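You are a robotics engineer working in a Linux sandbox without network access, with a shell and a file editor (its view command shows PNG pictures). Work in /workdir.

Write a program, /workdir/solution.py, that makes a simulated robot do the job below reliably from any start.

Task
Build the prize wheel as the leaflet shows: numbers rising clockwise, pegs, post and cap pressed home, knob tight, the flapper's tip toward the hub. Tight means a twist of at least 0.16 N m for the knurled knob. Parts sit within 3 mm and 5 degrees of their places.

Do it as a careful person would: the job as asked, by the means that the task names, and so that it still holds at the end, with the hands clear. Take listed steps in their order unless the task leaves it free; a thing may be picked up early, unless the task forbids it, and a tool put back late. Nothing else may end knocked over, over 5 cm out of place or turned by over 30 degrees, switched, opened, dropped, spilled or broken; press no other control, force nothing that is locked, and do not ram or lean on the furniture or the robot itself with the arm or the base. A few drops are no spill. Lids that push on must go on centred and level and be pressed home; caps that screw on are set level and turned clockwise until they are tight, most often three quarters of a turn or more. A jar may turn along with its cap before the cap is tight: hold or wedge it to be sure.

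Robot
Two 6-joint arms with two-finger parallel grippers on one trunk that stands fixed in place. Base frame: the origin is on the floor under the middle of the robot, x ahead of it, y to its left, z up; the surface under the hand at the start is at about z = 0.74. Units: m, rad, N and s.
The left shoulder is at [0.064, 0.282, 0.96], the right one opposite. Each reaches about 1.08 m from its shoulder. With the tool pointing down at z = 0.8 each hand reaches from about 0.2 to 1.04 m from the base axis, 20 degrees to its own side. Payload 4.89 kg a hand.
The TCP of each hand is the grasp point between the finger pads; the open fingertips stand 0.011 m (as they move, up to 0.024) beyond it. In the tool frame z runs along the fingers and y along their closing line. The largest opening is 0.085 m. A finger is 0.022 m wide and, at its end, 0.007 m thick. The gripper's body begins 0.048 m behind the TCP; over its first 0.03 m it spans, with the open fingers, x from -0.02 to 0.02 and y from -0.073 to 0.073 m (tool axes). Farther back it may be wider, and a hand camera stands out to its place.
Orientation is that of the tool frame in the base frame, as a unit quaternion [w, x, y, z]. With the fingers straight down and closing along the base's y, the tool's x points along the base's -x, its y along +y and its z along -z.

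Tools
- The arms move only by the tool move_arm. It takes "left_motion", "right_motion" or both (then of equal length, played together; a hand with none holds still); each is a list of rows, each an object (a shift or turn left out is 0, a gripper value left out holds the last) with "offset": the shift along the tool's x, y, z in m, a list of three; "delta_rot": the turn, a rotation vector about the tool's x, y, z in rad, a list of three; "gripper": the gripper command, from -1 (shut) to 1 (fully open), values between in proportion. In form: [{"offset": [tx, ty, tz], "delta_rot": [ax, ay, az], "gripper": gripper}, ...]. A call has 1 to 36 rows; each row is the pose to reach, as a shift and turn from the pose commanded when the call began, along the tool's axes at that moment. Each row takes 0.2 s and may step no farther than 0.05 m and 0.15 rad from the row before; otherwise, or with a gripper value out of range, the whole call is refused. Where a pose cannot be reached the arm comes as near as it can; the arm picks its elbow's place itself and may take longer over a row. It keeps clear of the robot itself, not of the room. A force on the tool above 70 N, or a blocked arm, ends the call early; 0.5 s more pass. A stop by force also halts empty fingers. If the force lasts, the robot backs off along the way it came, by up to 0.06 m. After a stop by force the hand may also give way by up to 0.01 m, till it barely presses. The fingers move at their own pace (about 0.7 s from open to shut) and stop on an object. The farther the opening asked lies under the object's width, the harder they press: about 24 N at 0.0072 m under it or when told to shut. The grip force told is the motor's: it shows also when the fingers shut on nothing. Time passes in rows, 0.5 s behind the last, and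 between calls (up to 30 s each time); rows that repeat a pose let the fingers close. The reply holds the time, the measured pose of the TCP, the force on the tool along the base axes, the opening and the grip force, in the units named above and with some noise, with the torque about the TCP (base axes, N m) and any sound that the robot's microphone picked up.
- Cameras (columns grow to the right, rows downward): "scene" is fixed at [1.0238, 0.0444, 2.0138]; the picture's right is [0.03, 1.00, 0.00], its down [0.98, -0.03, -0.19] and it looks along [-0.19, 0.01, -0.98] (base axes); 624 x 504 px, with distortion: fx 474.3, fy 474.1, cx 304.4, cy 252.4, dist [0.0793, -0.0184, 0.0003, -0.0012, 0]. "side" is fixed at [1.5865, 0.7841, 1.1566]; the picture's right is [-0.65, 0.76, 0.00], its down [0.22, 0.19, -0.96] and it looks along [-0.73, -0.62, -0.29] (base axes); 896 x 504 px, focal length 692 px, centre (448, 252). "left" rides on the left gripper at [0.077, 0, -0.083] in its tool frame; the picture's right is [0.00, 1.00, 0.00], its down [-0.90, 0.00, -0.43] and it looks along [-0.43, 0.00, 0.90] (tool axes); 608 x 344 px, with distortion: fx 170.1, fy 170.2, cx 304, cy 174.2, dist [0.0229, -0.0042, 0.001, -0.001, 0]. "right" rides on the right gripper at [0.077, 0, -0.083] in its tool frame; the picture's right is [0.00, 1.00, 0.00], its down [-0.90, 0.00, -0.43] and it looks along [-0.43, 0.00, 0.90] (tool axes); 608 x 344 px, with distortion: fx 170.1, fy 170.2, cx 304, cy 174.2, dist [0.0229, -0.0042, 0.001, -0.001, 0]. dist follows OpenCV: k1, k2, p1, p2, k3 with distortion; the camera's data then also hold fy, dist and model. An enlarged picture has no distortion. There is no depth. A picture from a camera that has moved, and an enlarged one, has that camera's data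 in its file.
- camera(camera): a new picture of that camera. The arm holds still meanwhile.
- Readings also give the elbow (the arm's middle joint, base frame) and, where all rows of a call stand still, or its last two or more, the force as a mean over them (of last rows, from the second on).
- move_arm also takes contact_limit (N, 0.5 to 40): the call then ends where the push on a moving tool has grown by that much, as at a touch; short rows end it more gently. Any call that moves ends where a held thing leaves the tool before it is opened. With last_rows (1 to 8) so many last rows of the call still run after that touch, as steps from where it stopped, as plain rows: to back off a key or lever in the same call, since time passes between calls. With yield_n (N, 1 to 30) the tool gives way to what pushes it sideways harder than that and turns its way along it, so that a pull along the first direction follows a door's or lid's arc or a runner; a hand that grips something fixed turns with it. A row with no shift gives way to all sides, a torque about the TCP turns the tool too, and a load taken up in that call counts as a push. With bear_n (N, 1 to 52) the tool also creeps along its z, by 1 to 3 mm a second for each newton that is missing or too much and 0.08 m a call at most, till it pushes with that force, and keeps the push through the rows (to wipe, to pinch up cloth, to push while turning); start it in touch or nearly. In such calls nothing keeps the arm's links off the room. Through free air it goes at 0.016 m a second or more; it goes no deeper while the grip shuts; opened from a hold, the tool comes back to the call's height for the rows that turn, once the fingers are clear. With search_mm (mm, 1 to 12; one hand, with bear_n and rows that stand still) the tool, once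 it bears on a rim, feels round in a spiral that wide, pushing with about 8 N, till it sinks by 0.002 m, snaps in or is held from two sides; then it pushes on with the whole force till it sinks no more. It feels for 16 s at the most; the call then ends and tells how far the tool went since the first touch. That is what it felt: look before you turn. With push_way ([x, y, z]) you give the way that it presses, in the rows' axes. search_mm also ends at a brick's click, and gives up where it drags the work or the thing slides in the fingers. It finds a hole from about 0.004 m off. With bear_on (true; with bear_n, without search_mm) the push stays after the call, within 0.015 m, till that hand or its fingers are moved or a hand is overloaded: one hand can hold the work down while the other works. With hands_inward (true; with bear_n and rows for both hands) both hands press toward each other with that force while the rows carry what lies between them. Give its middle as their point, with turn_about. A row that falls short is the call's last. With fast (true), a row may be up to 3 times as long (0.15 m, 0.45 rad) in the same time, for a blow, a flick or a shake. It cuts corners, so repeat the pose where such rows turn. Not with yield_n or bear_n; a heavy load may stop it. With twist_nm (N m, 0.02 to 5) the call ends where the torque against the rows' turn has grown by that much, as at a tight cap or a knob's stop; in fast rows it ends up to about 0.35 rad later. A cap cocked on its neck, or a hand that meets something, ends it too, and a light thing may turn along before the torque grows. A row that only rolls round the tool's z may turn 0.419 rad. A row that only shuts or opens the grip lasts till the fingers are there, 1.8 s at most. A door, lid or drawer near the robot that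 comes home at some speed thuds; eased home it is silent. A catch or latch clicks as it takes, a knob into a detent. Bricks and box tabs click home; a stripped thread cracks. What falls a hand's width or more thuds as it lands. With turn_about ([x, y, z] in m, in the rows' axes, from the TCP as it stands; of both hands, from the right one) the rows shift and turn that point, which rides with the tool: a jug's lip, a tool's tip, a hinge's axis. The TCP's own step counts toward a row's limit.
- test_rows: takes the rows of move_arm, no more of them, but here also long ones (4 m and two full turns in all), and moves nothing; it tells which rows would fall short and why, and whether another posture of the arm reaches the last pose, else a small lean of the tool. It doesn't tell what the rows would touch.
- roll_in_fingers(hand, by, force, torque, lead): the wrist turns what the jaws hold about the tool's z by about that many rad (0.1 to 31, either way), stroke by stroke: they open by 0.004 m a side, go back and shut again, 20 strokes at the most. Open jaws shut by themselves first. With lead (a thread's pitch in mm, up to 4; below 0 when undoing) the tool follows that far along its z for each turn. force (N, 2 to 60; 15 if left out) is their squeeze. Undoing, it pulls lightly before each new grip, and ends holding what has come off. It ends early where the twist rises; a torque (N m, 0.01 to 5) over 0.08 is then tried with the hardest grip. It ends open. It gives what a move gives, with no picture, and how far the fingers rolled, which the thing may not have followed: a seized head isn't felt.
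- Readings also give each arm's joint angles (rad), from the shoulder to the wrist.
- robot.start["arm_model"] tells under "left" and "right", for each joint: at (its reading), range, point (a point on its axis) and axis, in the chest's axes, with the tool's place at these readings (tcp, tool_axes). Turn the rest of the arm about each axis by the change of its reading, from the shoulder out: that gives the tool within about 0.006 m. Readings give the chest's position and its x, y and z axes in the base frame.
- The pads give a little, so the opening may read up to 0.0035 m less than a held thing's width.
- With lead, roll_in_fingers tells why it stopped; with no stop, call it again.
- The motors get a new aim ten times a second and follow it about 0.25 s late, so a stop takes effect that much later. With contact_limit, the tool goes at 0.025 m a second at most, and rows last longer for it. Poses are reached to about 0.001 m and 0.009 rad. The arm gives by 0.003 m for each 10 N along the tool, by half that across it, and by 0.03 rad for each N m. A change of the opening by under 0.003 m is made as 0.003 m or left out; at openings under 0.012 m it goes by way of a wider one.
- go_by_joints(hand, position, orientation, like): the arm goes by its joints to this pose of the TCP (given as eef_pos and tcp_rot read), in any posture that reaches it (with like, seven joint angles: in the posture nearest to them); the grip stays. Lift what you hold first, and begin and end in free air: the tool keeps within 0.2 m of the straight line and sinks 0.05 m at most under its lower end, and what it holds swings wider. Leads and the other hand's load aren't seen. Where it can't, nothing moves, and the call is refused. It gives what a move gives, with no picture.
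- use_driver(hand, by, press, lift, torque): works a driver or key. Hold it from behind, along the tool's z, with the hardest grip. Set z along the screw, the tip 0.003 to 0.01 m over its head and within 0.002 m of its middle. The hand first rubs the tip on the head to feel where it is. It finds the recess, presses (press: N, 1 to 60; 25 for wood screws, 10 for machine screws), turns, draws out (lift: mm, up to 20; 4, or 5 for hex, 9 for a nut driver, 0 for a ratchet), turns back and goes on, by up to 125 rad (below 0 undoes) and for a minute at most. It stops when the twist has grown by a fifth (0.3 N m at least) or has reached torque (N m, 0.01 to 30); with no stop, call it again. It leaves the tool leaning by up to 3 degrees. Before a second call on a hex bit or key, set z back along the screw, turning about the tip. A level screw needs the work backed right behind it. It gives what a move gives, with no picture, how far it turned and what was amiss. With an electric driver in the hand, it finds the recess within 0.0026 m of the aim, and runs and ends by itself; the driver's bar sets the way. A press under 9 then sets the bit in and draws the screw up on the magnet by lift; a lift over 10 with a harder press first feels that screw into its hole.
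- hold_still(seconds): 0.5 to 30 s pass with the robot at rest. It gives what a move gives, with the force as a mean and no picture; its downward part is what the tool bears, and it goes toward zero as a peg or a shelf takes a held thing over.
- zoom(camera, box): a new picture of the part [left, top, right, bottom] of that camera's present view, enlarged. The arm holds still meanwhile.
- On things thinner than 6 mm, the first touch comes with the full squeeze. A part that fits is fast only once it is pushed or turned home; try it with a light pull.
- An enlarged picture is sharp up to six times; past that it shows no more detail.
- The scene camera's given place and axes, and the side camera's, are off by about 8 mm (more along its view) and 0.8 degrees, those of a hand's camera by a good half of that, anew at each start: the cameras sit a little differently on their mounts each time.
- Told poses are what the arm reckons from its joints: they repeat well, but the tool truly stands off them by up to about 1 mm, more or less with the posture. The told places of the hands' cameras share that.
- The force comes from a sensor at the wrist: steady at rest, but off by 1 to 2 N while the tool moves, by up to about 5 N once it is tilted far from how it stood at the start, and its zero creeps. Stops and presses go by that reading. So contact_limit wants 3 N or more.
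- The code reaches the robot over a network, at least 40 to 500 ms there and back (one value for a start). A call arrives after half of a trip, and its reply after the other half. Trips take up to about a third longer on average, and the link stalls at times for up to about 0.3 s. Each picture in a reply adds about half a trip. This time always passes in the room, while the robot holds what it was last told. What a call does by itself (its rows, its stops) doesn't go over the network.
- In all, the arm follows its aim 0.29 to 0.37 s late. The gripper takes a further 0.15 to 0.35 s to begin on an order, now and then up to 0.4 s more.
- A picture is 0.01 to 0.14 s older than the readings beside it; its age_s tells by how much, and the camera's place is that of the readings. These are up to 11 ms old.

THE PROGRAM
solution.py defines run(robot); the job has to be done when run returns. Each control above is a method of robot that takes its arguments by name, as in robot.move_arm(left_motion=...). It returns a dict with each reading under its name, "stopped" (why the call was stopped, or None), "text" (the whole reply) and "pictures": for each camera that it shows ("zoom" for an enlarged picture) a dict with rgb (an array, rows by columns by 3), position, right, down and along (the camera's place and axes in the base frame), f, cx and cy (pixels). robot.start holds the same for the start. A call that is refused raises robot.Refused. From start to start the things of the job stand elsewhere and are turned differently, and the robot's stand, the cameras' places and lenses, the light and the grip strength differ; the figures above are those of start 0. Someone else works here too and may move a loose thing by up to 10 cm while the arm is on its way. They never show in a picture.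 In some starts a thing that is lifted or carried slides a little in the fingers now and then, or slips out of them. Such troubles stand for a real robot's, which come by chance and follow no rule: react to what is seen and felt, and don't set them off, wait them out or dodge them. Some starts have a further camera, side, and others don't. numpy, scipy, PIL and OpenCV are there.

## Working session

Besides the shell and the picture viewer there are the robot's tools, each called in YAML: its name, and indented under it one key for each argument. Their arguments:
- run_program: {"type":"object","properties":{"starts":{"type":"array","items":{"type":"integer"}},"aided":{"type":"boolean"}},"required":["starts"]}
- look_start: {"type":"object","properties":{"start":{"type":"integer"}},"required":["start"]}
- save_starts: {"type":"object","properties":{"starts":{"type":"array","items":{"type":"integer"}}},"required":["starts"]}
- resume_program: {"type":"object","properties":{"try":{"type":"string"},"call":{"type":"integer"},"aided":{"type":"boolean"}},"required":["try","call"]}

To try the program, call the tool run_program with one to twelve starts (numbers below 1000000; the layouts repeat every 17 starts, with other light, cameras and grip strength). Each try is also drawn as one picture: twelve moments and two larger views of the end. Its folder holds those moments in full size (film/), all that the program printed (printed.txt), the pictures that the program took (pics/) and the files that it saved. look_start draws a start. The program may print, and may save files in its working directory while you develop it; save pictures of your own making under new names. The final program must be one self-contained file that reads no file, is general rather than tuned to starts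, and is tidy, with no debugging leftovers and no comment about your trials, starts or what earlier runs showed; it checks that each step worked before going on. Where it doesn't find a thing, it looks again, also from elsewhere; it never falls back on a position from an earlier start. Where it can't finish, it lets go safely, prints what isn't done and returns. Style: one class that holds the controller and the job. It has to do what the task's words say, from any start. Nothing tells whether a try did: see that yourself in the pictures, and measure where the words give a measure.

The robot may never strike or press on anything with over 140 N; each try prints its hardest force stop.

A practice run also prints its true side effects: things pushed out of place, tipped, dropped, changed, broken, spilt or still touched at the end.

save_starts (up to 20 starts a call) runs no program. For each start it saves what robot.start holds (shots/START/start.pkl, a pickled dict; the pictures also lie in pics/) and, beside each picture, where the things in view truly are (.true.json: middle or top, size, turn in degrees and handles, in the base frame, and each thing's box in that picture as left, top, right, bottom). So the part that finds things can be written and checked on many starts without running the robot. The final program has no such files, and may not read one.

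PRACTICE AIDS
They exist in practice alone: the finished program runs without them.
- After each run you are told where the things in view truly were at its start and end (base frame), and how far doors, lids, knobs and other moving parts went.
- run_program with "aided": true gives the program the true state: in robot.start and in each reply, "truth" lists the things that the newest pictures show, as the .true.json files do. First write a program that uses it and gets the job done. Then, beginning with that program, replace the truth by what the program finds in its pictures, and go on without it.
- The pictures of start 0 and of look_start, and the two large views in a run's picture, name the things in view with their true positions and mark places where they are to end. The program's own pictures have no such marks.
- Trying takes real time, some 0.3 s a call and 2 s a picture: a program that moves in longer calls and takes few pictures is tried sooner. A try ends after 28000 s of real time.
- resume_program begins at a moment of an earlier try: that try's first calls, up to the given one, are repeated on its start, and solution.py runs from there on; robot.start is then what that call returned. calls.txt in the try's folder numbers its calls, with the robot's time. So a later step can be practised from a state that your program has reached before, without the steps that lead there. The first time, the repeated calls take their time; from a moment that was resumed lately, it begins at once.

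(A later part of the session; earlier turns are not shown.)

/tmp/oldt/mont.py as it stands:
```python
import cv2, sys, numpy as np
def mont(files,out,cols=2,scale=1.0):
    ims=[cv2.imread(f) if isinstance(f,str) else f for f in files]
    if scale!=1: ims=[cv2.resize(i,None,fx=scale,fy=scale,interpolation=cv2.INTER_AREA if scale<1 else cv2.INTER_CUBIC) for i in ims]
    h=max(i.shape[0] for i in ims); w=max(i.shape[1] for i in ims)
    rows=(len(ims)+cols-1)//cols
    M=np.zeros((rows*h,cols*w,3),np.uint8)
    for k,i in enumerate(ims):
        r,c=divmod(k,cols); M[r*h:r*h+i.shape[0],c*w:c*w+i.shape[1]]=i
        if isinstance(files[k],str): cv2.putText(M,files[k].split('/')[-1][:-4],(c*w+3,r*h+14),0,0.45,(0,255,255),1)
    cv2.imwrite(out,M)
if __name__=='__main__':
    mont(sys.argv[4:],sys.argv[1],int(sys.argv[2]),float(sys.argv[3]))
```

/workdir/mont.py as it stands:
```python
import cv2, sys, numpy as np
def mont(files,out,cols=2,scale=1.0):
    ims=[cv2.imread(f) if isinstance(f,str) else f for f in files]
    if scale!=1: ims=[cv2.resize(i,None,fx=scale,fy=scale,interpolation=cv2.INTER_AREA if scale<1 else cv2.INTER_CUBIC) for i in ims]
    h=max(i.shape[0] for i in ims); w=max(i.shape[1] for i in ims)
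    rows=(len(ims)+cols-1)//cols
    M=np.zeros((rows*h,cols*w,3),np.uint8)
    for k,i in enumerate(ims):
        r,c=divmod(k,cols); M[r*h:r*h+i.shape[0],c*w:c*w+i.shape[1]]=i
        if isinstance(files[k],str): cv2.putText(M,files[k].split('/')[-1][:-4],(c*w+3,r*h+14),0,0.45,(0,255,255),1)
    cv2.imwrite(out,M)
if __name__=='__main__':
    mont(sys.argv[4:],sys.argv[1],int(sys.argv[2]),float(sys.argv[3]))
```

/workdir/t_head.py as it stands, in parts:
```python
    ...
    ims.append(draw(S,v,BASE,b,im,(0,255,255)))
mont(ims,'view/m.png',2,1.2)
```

run_program:
  starts: [267,274,275,276,277,278,279,280,281,282,283,284]

```text
start 267: the program ran to its end; ended at 1227 s after 647 calls; force stops 0; side effects: none; picture: runs/059_start267/film.png
truly, at the start (base frame, m): thrust bearing middle [1.028, 0.039, 0.745], turned 48.0 degrees; wooden wheel middle [0.753, -0.474, 0.752], turned 41.0 degrees; red segment middle [0.578, 0.413, 0.746], turned 43.0 degrees; yellow segment middle [0.703, 0.361, 0.746], turned -80.0 degrees; green segment middle [0.867, 0.447, 0.746], turned -52.0 degrees; white segment middle [0.473, 0.272, 0.746], turned 81.0 degrees; blue segment middle [0.777, 0.215, 0.746], turned -124.0 degrees; orange segment middle [0.659, 0.149, 0.746], turned -135.0 degrees; hub cover middle [0.484, -0.449, 0.748], turned 142.0 degrees; red flapper middle [0.593, 0.253, 0.745], turned 40.0 degrees; brass peg middle [0.632, -0.215, 0.745], turned -26.0 degrees; brass peg middle [0.895, -0.109, 0.745], turned 162.0 degrees; brass peg middle [0.615, -0.09, 0.745], turned -75.0 degrees; brass peg middle [0.579, 0.018, 0.745], turned -170.0 degrees; brass peg middle [0.723, -0.27, 0.745], turned 125.0 degrees; brass peg middle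 [0.522, -0.336, 0.745], turned 18.0 degrees
truly, at the end (base frame, m): thrust bearing middle [0.741, -0.09, 0.767], turned 64.0 degrees; wooden wheel middle [0.74, -0.091, 0.784], turned 152.0 degrees; red segment middle [0.804, -0.124, 0.79], turned 62.0 degrees; yellow segment middle [0.742, -0.162, 0.79], turned 3.0 degrees; green segment middle [0.679, -0.128, 0.79], turned -58.0 degrees; white segment middle [0.677, -0.056, 0.79], turned -117.0 degrees; blue segment middle [0.737, -0.018, 0.79], turned -178.0 degrees; orange segment middle [0.801, -0.053, 0.79], turned 122.0 degrees; hub cover middle [0.74, -0.091, 0.804], turned 172.0 degrees; red flapper middle [0.74, 0.037, 0.801], turned 90.0 degrees; brass peg middle [0.798, -0.183, 0.792], turned -12.0 degrees; brass peg middle [0.682, 0.002, 0.792], turned 113.0 degrees; brass peg middle [0.631, -0.094, 0.792], turned -156.0 degrees; brass peg middle [0.791, 0.006, 0.792], turned 65.0 degrees; brass peg middle [0.689, -0.187, 0.792], turned -167.0 degrees; brass peg middle [0.849, -0.087, 0.792], turned -46.0 degrees
Setback: the peg 6 doesn't go home.
The prize wheel is built.

start 274: the program ran to its end; ended at 1621 s after 738 calls; force stops 0; side effects: none; picture: runs/059_start274/film.png
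truly, at the start (base frame, m): thrust bearing middle [0.976, 0.154, 0.745], turned -106.0 degrees; wooden wheel middle [0.827, -0.462, 0.752], turned 86.0 degrees; red segment middle [0.794, 0.141, 0.746], turned 80.0 degrees; yellow segment middle [0.762, 0.296, 0.746], turned -156.0 degrees; green segment middle [0.936, 0.294, 0.746], turned -174.0 degrees; white segment middle [0.714, 0.172, 0.746], turned 87.0 degrees; blue segment middle [0.862, 0.425, 0.746], turned 171.0 degrees; orange segment middle [0.591, 0.32, 0.746], turned 54.0 degrees; hub cover middle [0.525, -0.465, 0.748], turned 61.0 degrees; red flapper middle [0.467, 0.148, 0.745], turned 132.0 degrees; brass peg middle [0.691, -0.29, 0.745], turned -151.0 degrees; brass peg middle [0.587, -0.136, 0.745], turned 39.0 degrees; brass peg middle [0.664, -0.222, 0.745], turned -108.0 degrees; brass peg middle [0.676, 0.068, 0.745], turned -167.0 degrees; brass peg middle [0.861, 0.054, 0.745], turned 23.0 degrees; brass peg middle [0.663, -0.056, 0.745], turned 53.0 degrees
truly, at the end (base frame, m): thrust bearing middle [0.791, -0.14, 0.767], turned -79.0 degrees; wooden wheel middle [0.791, -0.14, 0.784], turned -31.0 degrees; red segment middle [0.853, -0.177, 0.79], turned 59.0 degrees; yellow segment middle [0.79, -0.212, 0.79], turned -1.0 degrees; green segment middle [0.728, -0.176, 0.79], turned -61.0 degrees; white segment middle [0.729, -0.103, 0.79], turned -121.0 degrees; blue segment middle [0.791, -0.068, 0.79], turned 179.0 degrees; orange segment middle [0.853, -0.105, 0.79], turned 119.0 degrees; hub cover middle [0.791, -0.14, 0.804], turned 90.0 degrees; red flapper middle [0.79, -0.013, 0.801], turned 90.0 degrees; brass peg middle [0.682, -0.138, 0.792], turned 109.0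 degrees; brass peg middle [0.738, -0.045, 0.792], turned 84.0 degrees; brass peg middle [0.844, -0.235, 0.792], turned -29.0 degrees; brass peg middle [0.735, -0.233, 0.792], turned -111.0 degrees; brass peg middle [0.9, -0.142, 0.792], turned -54.0 degrees; brass peg middle [0.847, -0.046, 0.792], turned -124.0 degrees
Setback: the fingers missed the bearing.
Setback: the segment 2 slipped out of the fingers.
Setback: the peg 1 slipped out of the fingers.
Setback: the peg 1 doesn't go home.
The prize wheel is built.

start 275: the program ran to its end; ended at 1175 s after 671 calls; force stops 0; side effects: none; picture: runs/059_start275/film.png
truly, at the start (base frame, m): thrust bearing middle [0.604, 0.272, 0.745], turned 124.0 degrees; wooden wheel middle [0.815, -0.356, 0.752], turned 45.0 degrees; red segment middle [0.695, 0.282, 0.746], turned 70.0 degrees; yellow segment middle [0.545, 0.463, 0.746], turned -15.0 degrees; green segment middle [0.889, 0.33, 0.746], turned -174.0 degrees; white segment middle [0.438, 0.269, 0.746], turned 66.0 degrees; blue segment middle [0.767, 0.446, 0.746], turned -41.0 degrees; orange segment middle [0.904, 0.123, 0.746], turned 104.0 degrees; hub cover middle [0.504, -0.427, 0.748], turned 161.0 degrees; red flapper middle [0.67, 0.424, 0.745], turned -178.0 degrees; brass peg middle [0.593, -0.328, 0.745], turned -154.0 degrees; brass peg middle [0.494, -0.079, 0.745], turned 46.0 degrees; brass peg middle [0.492, -0.101, 0.745], turned -161.0 degrees; brass peg middle [0.531, -0.312, 0.745], turned -33.0 degrees; brass peg middle [0.622, 0.164, 0.745], turned -46.0 degrees; brass peg middle [0.528, 0.077, 0.745], turned 81.0 degrees
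truly, at the end (base frame, m): thrust bearing middle [0.69, -0.04, 0.767], turned 111.0 degrees; wooden wheel middle [0.69, -0.04, 0.784], turned 148.0 degrees; red segment middle [0.751, -0.078, 0.79], turned 58.0 degrees; yellow segment middle [0.687, -0.112, 0.79], turned -2.0 degrees; green segment middle [0.626, -0.073, 0.79], turned -61.0 degrees; white segment middle [0.628, -0.002, 0.79], turned -122.0 degrees; blue segment middle [0.692, 0.032, 0.79], turned 178.0 degrees; orange segment middle [0.754, -0.006, 0.79], turned 118.0 degrees; hub cover middle [0.69, -0.04, 0.804], turned -171.0 degrees; red flapper middle [0.69, 0.087, 0.801], turned 90.0 degrees; brass peg middle [0.632, -0.132, 0.792], turned -168.0 degrees; brass peg middle [0.748, 0.053, 0.792], turned 18.0 degrees; brass peg middle [0.639, 0.057, 0.792], turned 140.0 degrees; brass peg middle [0.799, -0.043, 0.792], turned -48.0 degrees; brass peg middle [0.581, -0.036, 0.792], turned -148.0 degrees; brass peg middle [0.741, -0.136, 0.792], turned -17.0 degrees
Setback: the fingers missed the segment 3.
Setback: the peg 2 doesn't go home.
The prize wheel is built.

start 276: the program ran to its end; ended at 1322 s after 728 calls; force stops 0; side effects: none; picture: runs/059_start276/film.png
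truly, at the start (base frame, m): thrust bearing middle [0.838, 0.269, 0.745], turned 108.0 degrees; wooden wheel middle [0.964, -0.426, 0.752], turned -37.0 degrees; red segment middle [0.999, 0.02, 0.746], turned 147.0 degrees; yellow segment middle [0.733, 0.332, 0.746], turned 89.0 degrees; green segment middle [0.987, 0.363, 0.746], turned 11.0 degrees; white segment middle [0.522, 0.197, 0.746], turned 96.0 degrees; blue segment middle [0.538, 0.331, 0.746], turned 1.0 degrees; orange segment middle [0.694, 0.094, 0.746], turned 75.0 degrees; hub cover middle [0.707, -0.469, 0.748], turned 95.0 degrees; red flapper middle [0.604, -0.012, 0.745], turned 180.0 degrees; brass peg middle [0.665, -0.068, 0.745], turned -98.0 degrees; brass peg middle [0.751, -0.353, 0.745], turned -67.0 degrees; brass peg middle [0.914, -0.071, 0.745], turned 105.0 degrees; brass peg middle [0.702, -0.293, 0.745], turned 158.0 degrees; brass peg middle [0.431, -0.411, 0.745], turned 151.0 degrees; brass peg middle [0.83, 0.078, 0.745], turned 52.0 degrees
truly, at the end (base frame, m): thrust bearing middle [0.79, -0.14, 0.767], turned 75.0 degrees; wooden wheel middle [0.79, -0.14, 0.784], turned -90.0 degrees; red segment middle [0.852, -0.176, 0.79], turned 60.0 degrees; yellow segment middle [0.789, -0.212, 0.79], turned 0.0 degrees; green segment middle [0.728, -0.176, 0.79], turned -60.0 degrees; white segment middle [0.728, -0.104, 0.79], turned -120.0 degrees; blue segment middle [0.789, -0.068, 0.79], turned 180.0 degrees; orange segment middle [0.852, -0.104, 0.79], turned 120.0 degrees; hub cover middle [0.79, -0.14, 0.804], turned 125.0 degrees; red flapper middle [0.79, -0.013, 0.801], turned 90.0 degrees; brass peg middle [0.844, -0.235, 0.792], turned -146.0 degrees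; brass peg middle [0.735, -0.234, 0.792], turned -154.0 degrees; brass peg middle [0.844, -0.046, 0.792], turned 115.0 degrees; brass peg middle [0.899, -0.14, 0.792], turned 17.0 degrees; brass peg middle [0.681, -0.14, 0.792], turned 158.0 degrees; brass peg middle [0.735, -0.045, 0.792], turned 78.0 degrees
Setback: the segment 6 slipped out of the fingers.
Setback: the post slipped out of the fingers.
Setback: the wheel isn't where it was.
The prize wheel is built.

start 277: the program ran to its end; ended at 1519 s after 708 calls; force stops 0; side effects: none; picture: runs/059_start277/film.png
truly, at the start (base frame, m): thrust bearing middle [0.85, 0.263, 0.745], turned -99.0 degrees; wooden wheel middle [0.938, -0.329, 0.752], turned 37.0 degrees; red segment middle [0.725, 0.292, 0.746], turned 81.0 degrees; yellow segment middle [0.621, 0.488, 0.746], turned -3.0 degrees; green segment middle [0.739, 0.47, 0.746], turned 27.0 degrees; white segment middle [0.502, 0.32, 0.746], turned -56.0 degrees; blue segment middle [0.603, 0.367, 0.746], turned 96.0 degrees; orange segment middle [0.946, 0.374, 0.746], turned -178.0 degrees; hub cover middle [0.558, -0.486, 0.748], turned -159.0 degrees; red flapper middle [0.916, 0.045, 0.745], turned 127.0 degrees; brass peg middle [0.516, -0.255, 0.745], turned 11.0 degrees; brass peg middle [0.622, -0.347, 0.745], turned 167.0 degrees; brass peg middle [0.884, -0.02, 0.745], turned 70.0 degrees; brass peg middle [0.871, -0.072, 0.745], turned 68.0 degrees; brass peg middle [0.687, -0.17, 0.745], turned 28.0 degrees; brass peg middle [0.903, -0.119, 0.745], turned 44.0 degrees
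truly, at the end (base frame, m): thrust bearing middle [0.74, -0.04, 0.767], turned -109.0 degrees; wooden wheel middle [0.74, -0.039, 0.784], turned 149.0 degrees; red segment middle [0.801, -0.076, 0.79], turned 60.0 degrees; yellow segment middle [0.738, -0.111, 0.79], turned -1.0 degrees; green segment middle [0.677, -0.075, 0.79], turned -61.0 degrees; white segment middle [0.677, -0.003, 0.79], turned -121.0 degrees; blue segment middle [0.741, 0.033, 0.79], turned 179.0 degrees; orange segment middle [0.803, -0.005, 0.79], turned 119.0 degrees; hub cover middle [0.741, -0.04, 0.804], turned -115.0 degrees; red flapper middle [0.74, 0.087, 0.801], turned 90.0 degrees; brass peg middle [0.796, 0.054, 0.792], turned 33.0 degrees; brass peg middle [0.793, -0.135, 0.792], turned -51.0 degrees; brass peg middle [0.631, -0.038, 0.792], turned 128.0 degrees; brass peg middle [0.684, -0.133, 0.792], turned -145.0 degrees; brass peg middle [0.849, -0.041, 0.792], turned -21.0 degrees; brass peg middle [0.687, 0.056, 0.792], turned 155.0 degrees
Setback: the peg 4 doesn't go home.
The prize wheel is built.

start 278: the program ran to its end; ended at 1297 s after 667 calls; force stops 0; side effects: none; picture: runs/059_start278/film.png
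truly, at the start (base frame, m): thrust bearing middle [0.653, 0.111, 0.745], turned -78.0 degrees; wooden wheel middle [0.82, -0.474, 0.752], turned 84.0 degrees; red segment middle [0.911, 0.077, 0.746], turned 167.0 degrees; yellow segment middle [0.555, 0.198, 0.746], turned -64.0 degrees; green segment middle [0.847, 0.216, 0.746], turned -19.0 degrees; white segment middle [0.686, 0.203, 0.746], turned -17.0 degrees; blue segment middle [1.002, 0.364, 0.746], turned -14.0 degrees; orange segment middle [1.036, 0.174, 0.746], turned 97.0 degrees; hub cover middle [0.595, -0.476, 0.748], turned 112.0 degrees; red flapper middle [0.795, 0.104, 0.745], turned -69.0 degrees; brass peg middle [0.666, -0.08, 0.745], turned 93.0 degrees; brass peg middle [0.704, 0.066, 0.745], turned 81.0 degrees; brass peg middle [0.607, -0.039, 0.745], turned -126.0 degrees; brass peg middle [0.591, 0.047, 0.745], turned 158.0 degrees; brass peg middle [0.741, 0.063, 0.745], turned -80.0 degrees; brass peg middle [0.726, 0.12, 0.745], turned -157.0 degrees
truly, at the end (base frame, m): thrust bearing middle [0.79, -0.14, 0.767], turned -113.0 degrees; wooden wheel middle [0.791, -0.14, 0.784], turned 90.0 degrees; red segment middle [0.853, -0.175, 0.79], turned 61.0 degrees; yellow segment middle [0.791, -0.212, 0.79], turned 0.0 degrees; green segment middle [0.729, -0.176, 0.79], turned -60.0 degrees; white segment middle [0.728, -0.105, 0.79], turned -120.0 degrees; blue segment middle [0.791, -0.068, 0.79], turned -180.0 degrees; orange segment middle [0.853, -0.103, 0.79], turned 121.0 degrees; hub cover middle [0.791, -0.14, 0.804], turned 143.0 degrees; red flapper middle [0.79, -0.013, 0.801], turned 90.0 degrees; brass peg middle [0.736, -0.235, 0.792], turned -167.0 degrees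; brass peg middle [0.844, -0.045, 0.792], turned 90.0 degrees; brass peg middle [0.846, -0.234, 0.792], turned -65.0 degrees; brass peg middle [0.681, -0.141, 0.792], turned -145.0 degrees; brass peg middle [0.9, -0.139, 0.792], turned 43.0 degrees; brass peg middle [0.735, -0.046, 0.792], turned 90.0 degrees
Setback: the fingers missed the wheel.
Setback: the fingers met something at the peg 3.
The prize wheel is built.

start 279: the program ran to its end; ended at 1408 s after 709 calls; force stops 0; side effects: none; picture: runs/059_start279/film.png
truly, at the start (base frame, m): thrust bearing middle [0.666, 0.153, 0.745], turned -102.0 degrees; wooden wheel middle [0.957, -0.355, 0.752], turned 163.0 degrees; red segment middle [0.879, 0.238, 0.746], turned 107.0 degrees; yellow segment middle [1.06, 0.324, 0.746], turned -113.0 degrees; green segment middle [0.88, 0.374, 0.746], turned -176.0 degrees; white segment middle [0.566, 0.213, 0.746], turned 70.0 degrees; blue segment middle [0.706, 0.347, 0.746], turned -32.0 degrees; orange segment middle [1.069, 0.171, 0.746], turned -86.0 degrees; hub cover middle [0.509, -0.391, 0.748], turned 26.0 degrees; red flapper middle [0.606, 0.109, 0.745], turned -100.0 degrees; brass peg middle [0.625, 0.043, 0.745], turned 107.0 degrees; brass peg middle [0.757, -0.34, 0.745], turned 28.0 degrees; brass peg middle [0.952, -0.033, 0.745], turned -34.0 degrees; brass peg middle [0.672, -0.142, 0.745], turned -96.0 degrees; brass peg middle [0.658, -0.335, 0.745], turned -93.0 degrees; brass peg middle [0.699, -0.298, 0.745], turned 88.0 degrees
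truly, at the end (base frame, m): thrust bearing middle [0.79, -0.09, 0.767], turned -81.0 degrees; wooden wheel middle [0.79, -0.09, 0.784], turned 29.0 degrees; red segment middle [0.851, -0.127, 0.79], turned 59.0 degrees; yellow segment middle [0.788, -0.162, 0.79], turned -1.0 degrees; green segment middle [0.727, -0.125, 0.79], turned -61.0 degrees; white segment middle [0.728, -0.052, 0.79], turned -121.0 degrees; blue segment middle [0.791, -0.018, 0.79], turned 179.0 degrees; orange segment middle [0.852, -0.056, 0.79], turned 119.0 degrees; hub cover middle [0.79, -0.089, 0.804], turned 56.0 degrees; red flapper middle [0.79, 0.037, 0.801], turned 90.0 degrees; brass peg middle [0.733, -0.183, 0.792], turned -77.0 degrees; brass peg middle [0.737, 0.005, 0.792], turned 85.0 degrees; brass peg middle [0.842, -0.186, 0.792], turned -23.0 degrees; brass peg middle [0.681, -0.088, 0.792], turned 119.0 degrees; brass peg middle [0.899, -0.092, 0.792], turned -50.0 degrees; brass peg middle [0.846, 0.003, 0.792], turned 101.0 degrees
Setback: the peg 6 doesn't go home.
Setback: the peg 6 doesn't go home.
The prize wheel is built.

start 280: the program ran to its end; ended at 1530 s after 690 calls; force stops 0; side effects: none; picture: runs/059_start280/film.png
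truly, at the start (base frame, m): thrust bearing middle [0.884, 0.177, 0.745], turned -36.0 degrees; wooden wheel middle [0.81, -0.431, 0.752], turned 87.0 degrees; red segment middle [0.509, 0.217, 0.746], turned -91.0 degrees; yellow segment middle [0.621, 0.387, 0.746], turned 93.0 degrees; green segment middle [0.904, 0.285, 0.746], turned 52.0 degrees; white segment middle [0.713, 0.153, 0.746], turned -35.0 degrees; blue segment middle [0.737, 0.307, 0.746], turned 82.0 degrees; orange segment middle [0.913, -0.009, 0.746], turned 125.0 degrees; hub cover middle [0.561, -0.548, 0.748], turned -67.0 degrees; red flapper middle [0.553, 0.12, 0.745], turned -157.0 degrees; brass peg middle [0.642, -0.283, 0.745], turned 100.0 degrees; brass peg middle [0.521, -0.401, 0.745], turned -31.0 degrees; brass peg middle [0.389, -0.392, 0.745], turned 108.0 degrees; brass peg middle [0.538, 0.027, 0.745], turned -90.0 degrees; brass peg middle [0.836, 0.086, 0.745], turned -177.0 degrees; brass peg middle [0.652, 0.07, 0.745], turned 28.0 degrees
truly, at the end (base frame, m): thrust bearing middle [0.74, -0.14, 0.767], turned -95.0 degrees; wooden wheel middle [0.74, -0.14, 0.784], turned 26.0 degrees; red segment middle [0.8, -0.18, 0.79], turned 56.0 degrees; yellow segment middle [0.736, -0.212, 0.79], turned -4.0 degrees; green segment middle [0.676, -0.172, 0.79], turned -64.0 degrees; white segment middle [0.68, -0.101, 0.79], turned -124.0 degrees; blue segment middle [0.744, -0.069, 0.79], turned 177.0 degrees; orange segment middle [0.804, -0.109, 0.79], turned 116.0 degrees; hub cover middle [0.741, -0.14, 0.804], turned -45.0 degrees; red flapper middle [0.74, -0.013, 0.801], turned 90.0 degrees; brass peg middle [0.788, -0.238, 0.792], turned -152.0 degrees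; brass peg middle [0.68, -0.231, 0.792], turned -143.0 degrees; brass peg middle [0.849, -0.147, 0.792], turned -23.0 degrees; brass peg middle [0.631, -0.134, 0.792], turned 87.0 degrees; brass peg middle [0.8, -0.05, 0.792], turned 99.0 degrees; brass peg middle [0.691, -0.043, 0.792], turned 97.0 degrees
Setback: the fingers missed the segment 6.
Setback: the peg 1 doesn't go home.
The prize wheel is built.

start 281: the program ran to its end; ended at 1425 s after 715 calls; force stops 0; side effects: none; picture: runs/059_start281/film.png
truly, at the start (base frame, m): thrust bearing middle [0.991, -0.019, 0.745], turned -81.0 degrees; wooden wheel middle [0.918, -0.498, 0.752], turned -18.0 degrees; red segment middle [0.826, 0.111, 0.746], turned -89.0 degrees; yellow segment middle [0.668, 0.29, 0.746], turned -16.0 degrees; green segment middle [0.845, 0.319, 0.746], turned 87.0 degrees; white segment middle [1.039, 0.219, 0.746], turned -9.0 degrees; blue segment middle [0.964, 0.07, 0.746], turned -172.0 degrees; orange segment middle [0.933, 0.198, 0.746], turned 106.0 degrees; hub cover middle [0.666, -0.574, 0.748], turned 56.0 degrees; red flapper middle [0.72, 0.162, 0.745], turned -40.0 degrees; brass peg middle [0.738, -0.269, 0.745], turned -112.0 degrees; brass peg middle [0.654, -0.453, 0.745], turned -113.0 degrees; brass peg middle [0.667, -0.371, 0.745], turned 85.0 degrees; brass peg middle [0.593, -0.464, 0.745], turned -94.0 degrees; brass peg middle [1.02, -0.126, 0.745], turned 44.0 degrees; brass peg middle [0.645, -0.238, 0.745], turned 133.0 degrees
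truly, at the end (base frame, m): thrust bearing middle [0.841, -0.14, 0.767], turned -104.0 degrees; wooden wheel middle [0.84, -0.14, 0.784], turned -150.0 degrees; red segment middle [0.903, -0.175, 0.79], turned 61.0 degrees; yellow segment middle [0.841, -0.212, 0.79], turned 0.0 degrees; green segment middle [0.778, -0.175, 0.79], turned -60.0 degrees; white segment middle [0.778, -0.104, 0.79], turned -120.0 degrees; blue segment middle [0.841, -0.068, 0.79], turned -180.0 degrees; orange segment middle [0.903, -0.103, 0.79], turned 120.0 degrees; hub cover middle [0.84, -0.139, 0.804], turned 101.0 degrees; red flapper middle [0.84, -0.013, 0.801], turned 91.0 degrees; brass peg middle [0.731, -0.14, 0.792], turned -131.0 degrees; brass peg middle [0.786, -0.045, 0.792], turned 74.0 degrees; brass peg middle [0.895, -0.234, 0.792], turned -105.0 degrees; brass peg middle [0.895, -0.045, 0.792], turned 107.0 degrees; brass peg middle [0.786, -0.234, 0.792], turned -158.0 degrees; brass peg middle [0.949, -0.14, 0.792], turned -70.0 degrees
Setback: the peg 2 doesn't go home.
Setback: the peg 6 doesn't go home.
The prize wheel is built.

start 282: the program ran to its end; ended at 1193 s after 650 calls; force stops 0; side effects: none; picture: runs/059_start282/film.png
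truly, at the start (base frame, m): thrust bearing middle [0.742, 0.257, 0.745], turned 17.0 degrees; wooden wheel middle [0.842, -0.387, 0.752], turned 74.0 degrees; red segment middle [0.774, 0.438, 0.746], turned 179.0 degrees; yellow segment middle [0.484, 0.271, 0.746], turned -152.0 degrees; green segment middle [0.908, 0.247, 0.746], turned -9.0 degrees; white segment middle [0.611, 0.271, 0.746], turned 146.0 degrees; blue segment middle [0.581, 0.396, 0.746], turned -177.0 degrees; orange segment middle [0.911, 0.448, 0.746], turned -125.0 degrees; hub cover middle [0.591, -0.458, 0.748], turned 42.0 degrees; red flapper middle [0.628, 0.088, 0.745], turned 159.0 degrees; brass peg middle [0.636, -0.244, 0.745], turned -158.0 degrees; brass peg middle [0.866, -0.189, 0.745], turned -133.0 degrees; brass peg middle [0.597, -0.072, 0.745], turned -129.0 degrees; brass peg middle [0.61, 0.171, 0.745], turned 177.0 degrees; brass peg middle [0.945, 0.063, 0.745], turned 27.0 degrees; brass peg middle [0.898, 0.156, 0.745], turned 55.0 degrees
truly, at the end (base frame, m): thrust bearing middle [0.79, -0.04, 0.767], turned -50.0 degrees; wooden wheel middle [0.79, -0.04, 0.784], turned -30.0 degrees; red segment middle [0.852, -0.075, 0.79], turned 60.0 degrees; yellow segment middle [0.791, -0.111, 0.79], turned 0.0 degrees; green segment middle [0.728, -0.076, 0.79], turned -60.0 degrees; white segment middle [0.728, -0.004, 0.79], turned -119.0 degrees; blue segment middle [0.79, 0.032, 0.79], turned -180.0 degrees; orange segment middle [0.852, -0.003, 0.79], turned 120.0 degrees; hub cover middle [0.79, -0.04, 0.804], turned 73.0 degrees; red flapper middle [0.79, 0.087, 0.801], turned 90.0 degrees; brass peg middle [0.899, -0.039, 0.792], turned 3.0 degrees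; brass peg middle [0.736, -0.134, 0.792], turned -164.0 degrees; brass peg middle [0.845, -0.134, 0.792], turned -51.0 degrees; brass peg middle [0.681, -0.04, 0.792], turned 172.0 degrees; brass peg middle [0.735, 0.055, 0.792], turned 42.0 degrees; brass peg middle [0.844, 0.055, 0.792], turned 65.0 degrees
The prize wheel is built.

start 283: the program ran to its end; ended at 1564 s after 792 calls; force stops 0; side effects: none; picture: runs/059_start283/film.png
truly, at the start (base frame, m): thrust bearing middle [0.922, 0.221, 0.745], turned -43.0 degrees; wooden wheel middle [0.914, -0.446, 0.752], turned -166.0 degrees; red segment middle [0.666, 0.203, 0.746], turned -166.0 degrees; yellow segment middle [0.595, 0.301, 0.746], turned -170.0 degrees; green segment middle [1.005, 0.113, 0.746], turned -108.0 degrees; white segment middle [0.794, 0.147, 0.746], turned -154.0 degrees; blue segment middle [0.967, 0.35, 0.746], turned -69.0 degrees; orange segment middle [0.748, 0.395, 0.746], turned -170.0 degrees; hub cover middle [0.633, -0.508, 0.748], turned 173.0 degrees; red flapper middle [0.914, 0.063, 0.745], turned 70.0 degrees; brass peg middle [0.733, -0.354, 0.745], turned 141.0 degrees; brass peg middle [0.89, -0.27, 0.745], turned -90.0 degrees; brass peg middle [0.743, -0.39, 0.745], turned -118.0 degrees; brass peg middle [0.737, -0.265, 0.745], turned 140.0 degrees; brass peg middle [0.709, 0.06, 0.745], turned -21.0 degrees; brass peg middle [0.563, -0.377, 0.745], turned -166.0 degrees
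truly, at the end (base frame, m): thrust bearing middle [0.84, -0.14, 0.767], turned -89.0 degrees; wooden wheel middle [0.84, -0.139, 0.784], turned 90.0 degrees; red segment middle [0.903, -0.175, 0.79], turned 61.0 degrees; yellow segment middle [0.841, -0.211, 0.79], turned 0.0 degrees; green segment middle [0.778, -0.176, 0.79], turned -59.0 degrees; white segment middle [0.778, -0.104, 0.79], turned -119.0 degrees; blue segment middle [0.84, -0.068, 0.79], turned -180.0 degrees; orange segment middle [0.902, -0.103, 0.79], turned 120.0 degrees; hub cover middle [0.84, -0.14, 0.804], turned -156.0 degrees; red flapper middle [0.84, -0.012, 0.801], turned 90.0 degrees; brass peg middle [0.895, -0.233, 0.792], turned 16.0 degrees; brass peg middle [0.785, -0.045, 0.792], turned 138.0 degrees; brass peg middle [0.731, -0.14, 0.792], turned 131.0 degrees; brass peg middle [0.894, -0.045, 0.792], turned 99.0 degrees; brass peg middle [0.949, -0.139, 0.792], turned -14.0 degrees; brass peg middle [0.786, -0.234, 0.792], turned -116.0 degrees
Setback: the bearing isn't where it was.
Setback: the fingers met something at the knob.
Setback: the fingers met something at the knob.
Setback: the peg 3 doesn't go home.
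Setback: the peg 3 doesn't go home.
The prize wheel is built.

start 284: the program ran to its end; ended at 1465 s after 649 calls; force stops 0; side effects: none; picture: runs/059_start284/film.png
truly, at the start (base frame, m): thrust bearing middle [1.028, 0.039, 0.745], turned 48.0 degrees; wooden wheel middle [0.753, -0.474, 0.752], turned 41.0 degrees; red segment middle [0.578, 0.413, 0.746], turned 43.0 degrees; yellow segment middle [0.703, 0.361, 0.746], turned -80.0 degrees; green segment middle [0.867, 0.447, 0.746], turned -52.0 degrees; white segment middle [0.473, 0.272, 0.746], turned 81.0 degrees; blue segment middle [0.777, 0.215, 0.746], turned -124.0 degrees; orange segment middle [0.659, 0.149, 0.746], turned -135.0 degrees; hub cover middle [0.484, -0.449, 0.748], turned 142.0 degrees; red flapper middle [0.593, 0.253, 0.745], turned 40.0 degrees; brass peg middle [0.632, -0.215, 0.745], turned -26.0 degrees; brass peg middle [0.895, -0.109, 0.745], turned 162.0 degrees; brass peg middle [0.615, -0.09, 0.745], turned -75.0 degrees; brass peg middle [0.579, 0.018, 0.745], turned -170.0 degrees; brass peg middle [0.723, -0.27, 0.745], turned 125.0 degrees; brass peg middle [0.522, -0.336, 0.745], turned 18.0 degrees
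truly, at the end (base frame, m): thrust bearing middle [0.74, -0.09, 0.767], turned 77.0 degrees; wooden wheel middle [0.74, -0.09, 0.784], turned 150.0 degrees; red segment middle [0.801, -0.126, 0.79], turned 60.0 degrees; yellow segment middle [0.739, -0.162, 0.79], turned 0.0 degrees; green segment middle [0.678, -0.126, 0.79], turned -60.0 degrees; white segment middle [0.678, -0.054, 0.79], turned -120.0 degrees; blue segment middle [0.74, -0.019, 0.79], turned 180.0 degrees; orange segment middle [0.802, -0.055, 0.79], turned 120.0 degrees; hub cover middle [0.74, -0.09, 0.804], turned 172.0 degrees; red flapper middle [0.74, 0.037, 0.801], turned 90.0 degrees; brass peg middle [0.794, -0.185, 0.792], turned -12.0 degrees; brass peg middle [0.631, -0.09, 0.792], turned -163.0 degrees; brass peg middle [0.686, 0.005, 0.792], turned 122.0 degrees; brass peg middle [0.795, 0.004, 0.792], turned 70.0 degrees; brass peg middle [0.685, -0.184, 0.792], turned -154.0 degrees; brass peg middle [0.849, -0.09, 0.792], turned -50.0 degrees
Setback: the fingers missed the segment 3.
The prize wheel is built.
```

```bash
cd /workdir && md5sum solution.py runs/059_start284/solution.py && python3 - <<'EOF'
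import cv2,glob,numpy as np,os,json
from mont import mont
ims=[];last=[]
for r in sorted(glob.glob('runs/059_*')):
    f=sorted(glob.glob(r+'/film/*.png'))[-1]; im=cv2.imread(f)
    hsv=cv2.cvtColor(im,cv2.COLOR_BGR2HSV); m=((hsv[...,1]>150)&(hsv[...,2]>90)).astype(np.float32); m[:110]=0; m[:, :60]=0; m[:,-60:]=0
    b=cv2.GaussianBlur(m,(0,0),22); y,x=np.unravel_index(b.argmax(),b.shape)
    c=cv2.resize(cv2.getRectSubPix(im,(170,150),(float(x),float(y))),None,fx=2.2,fy=2.2,interpolation=cv2.INTER_CUBIC)
    cv2.putText(c,r[-3:],(4,18),0,0.6,(0,255,255),2); ims.append(c)
    fs=sorted(glob.glob(r+'/pics/*_zoom.png'),key=lambda f:int(os.path.basename(f).split('_')[0]))
    c=cv2.imread(fs[-1]); cv2.putText(c,r[-3:],(4,24),0,0.9,(0,255,255),2); last.append(c)
mont(ims,'view/m.png',4,1); mont(last,'view/m2.png',4,0.62)
EOF
grep -nE "open\(|pickle|import |print\(|sleep|truth" solution.py; grep -nEi "#.*(trial|start [0-9]|\brun\b|earlier|debug|todo)" solution.py; grep -c "^class " solution.py; grep -n "^TIGHT\|TIGHT =" solution.py; grep -n "TIGHT" solution.py | head -3; cat runs/059_*/printed.txt | grep Setback | sed -E 's/ [0-9]//' | sort | uniq -c | sort -rn
```

```text
9c652388454f323222a063a40e65869c  solution.py
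9c652388454f323222a063a40e65869c  runs/059_start284/solution.py
7:from types import SimpleNamespace as Record
9:import cv2
10:import numpy as np
11:from scipy.spatial import ConvexHull
12:from scipy.spatial.transform import Rotation
2101:                print(f"Setback: {trouble}.")
2109:            print(f"The hands aren't clear: {trouble}.")
2110:        print(f"Not done: {', '.join(self.left_to_do())}." if self.left_to_do() else "The prize wheel is built.")
2
423:THREAD_LEAD, TIGHT, WHEEL_PLAY = 1.25, 0.24, 0.7 * MM
1951:            reply = self.call("roll_in_fingers", hand=hand, by=17, lead=THREAD_LEAD, torque=TIGHT, force=30)
     11 Setback: the peg doesn't go home.
      3 Setback: the fingers missed the segment.
      2 Setback: the segment slipped out of the fingers.
      2 Setback: the fingers met something at the knob.
      1 Setback: the wheel isn't where it was.
      1 Setback: the post slipped out of the fingers.
      1 Setback: the peg slipped out of the fingers.
      1 Setback: the fingers missed the wheel.
      1 Setback: the fingers missed the bearing.
      1 Setback: the fingers met something at the peg.
      1 Setback: the bearing isn't where it was.
```

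View /workdir/view/m.png

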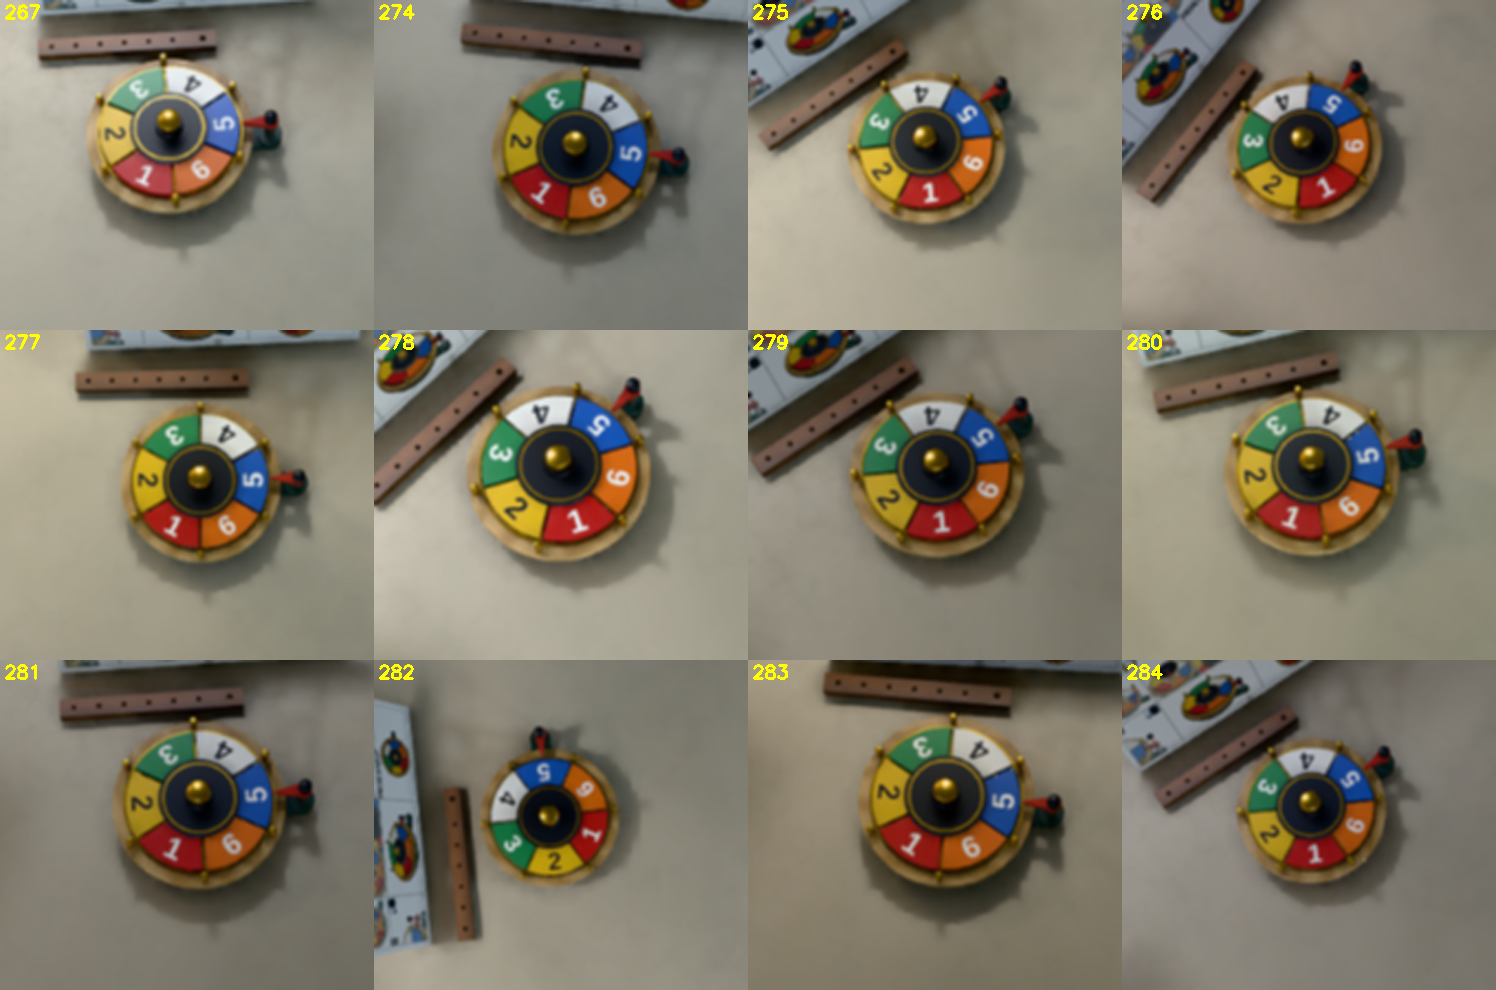

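View /workdir/view/m2.png

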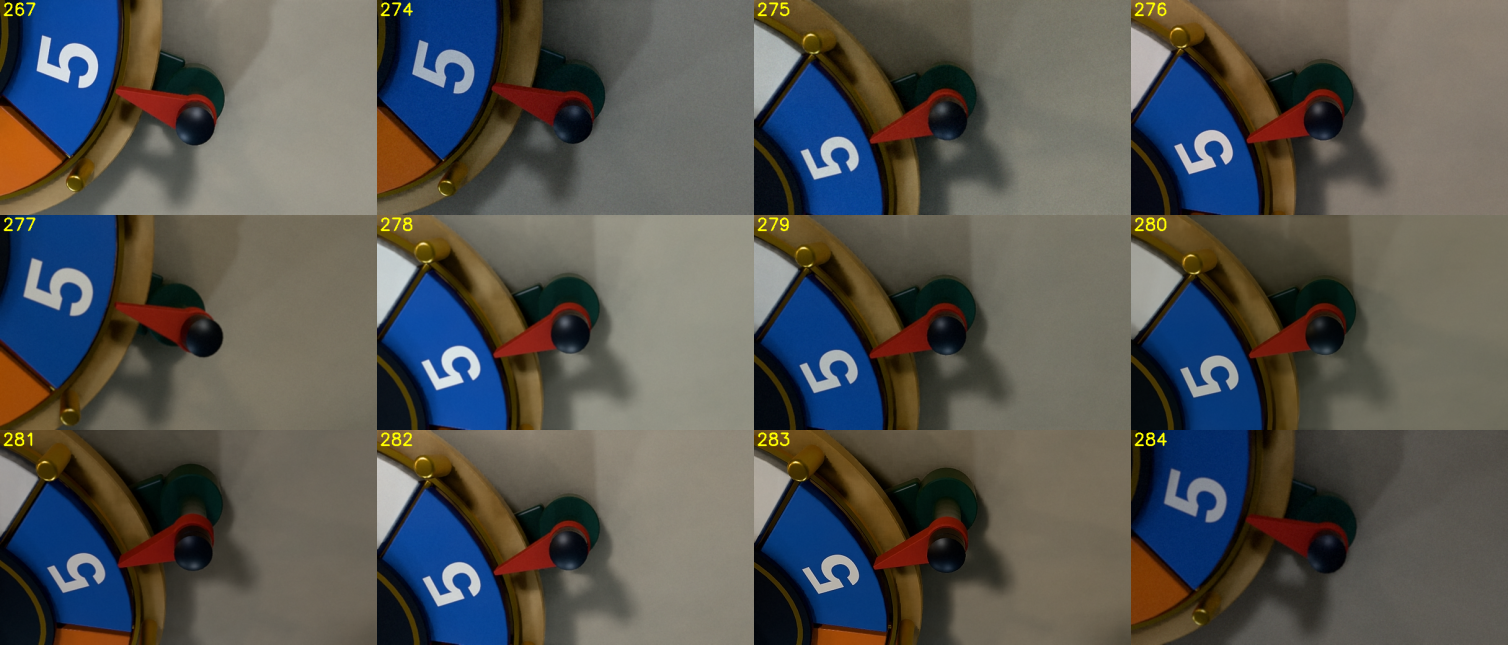

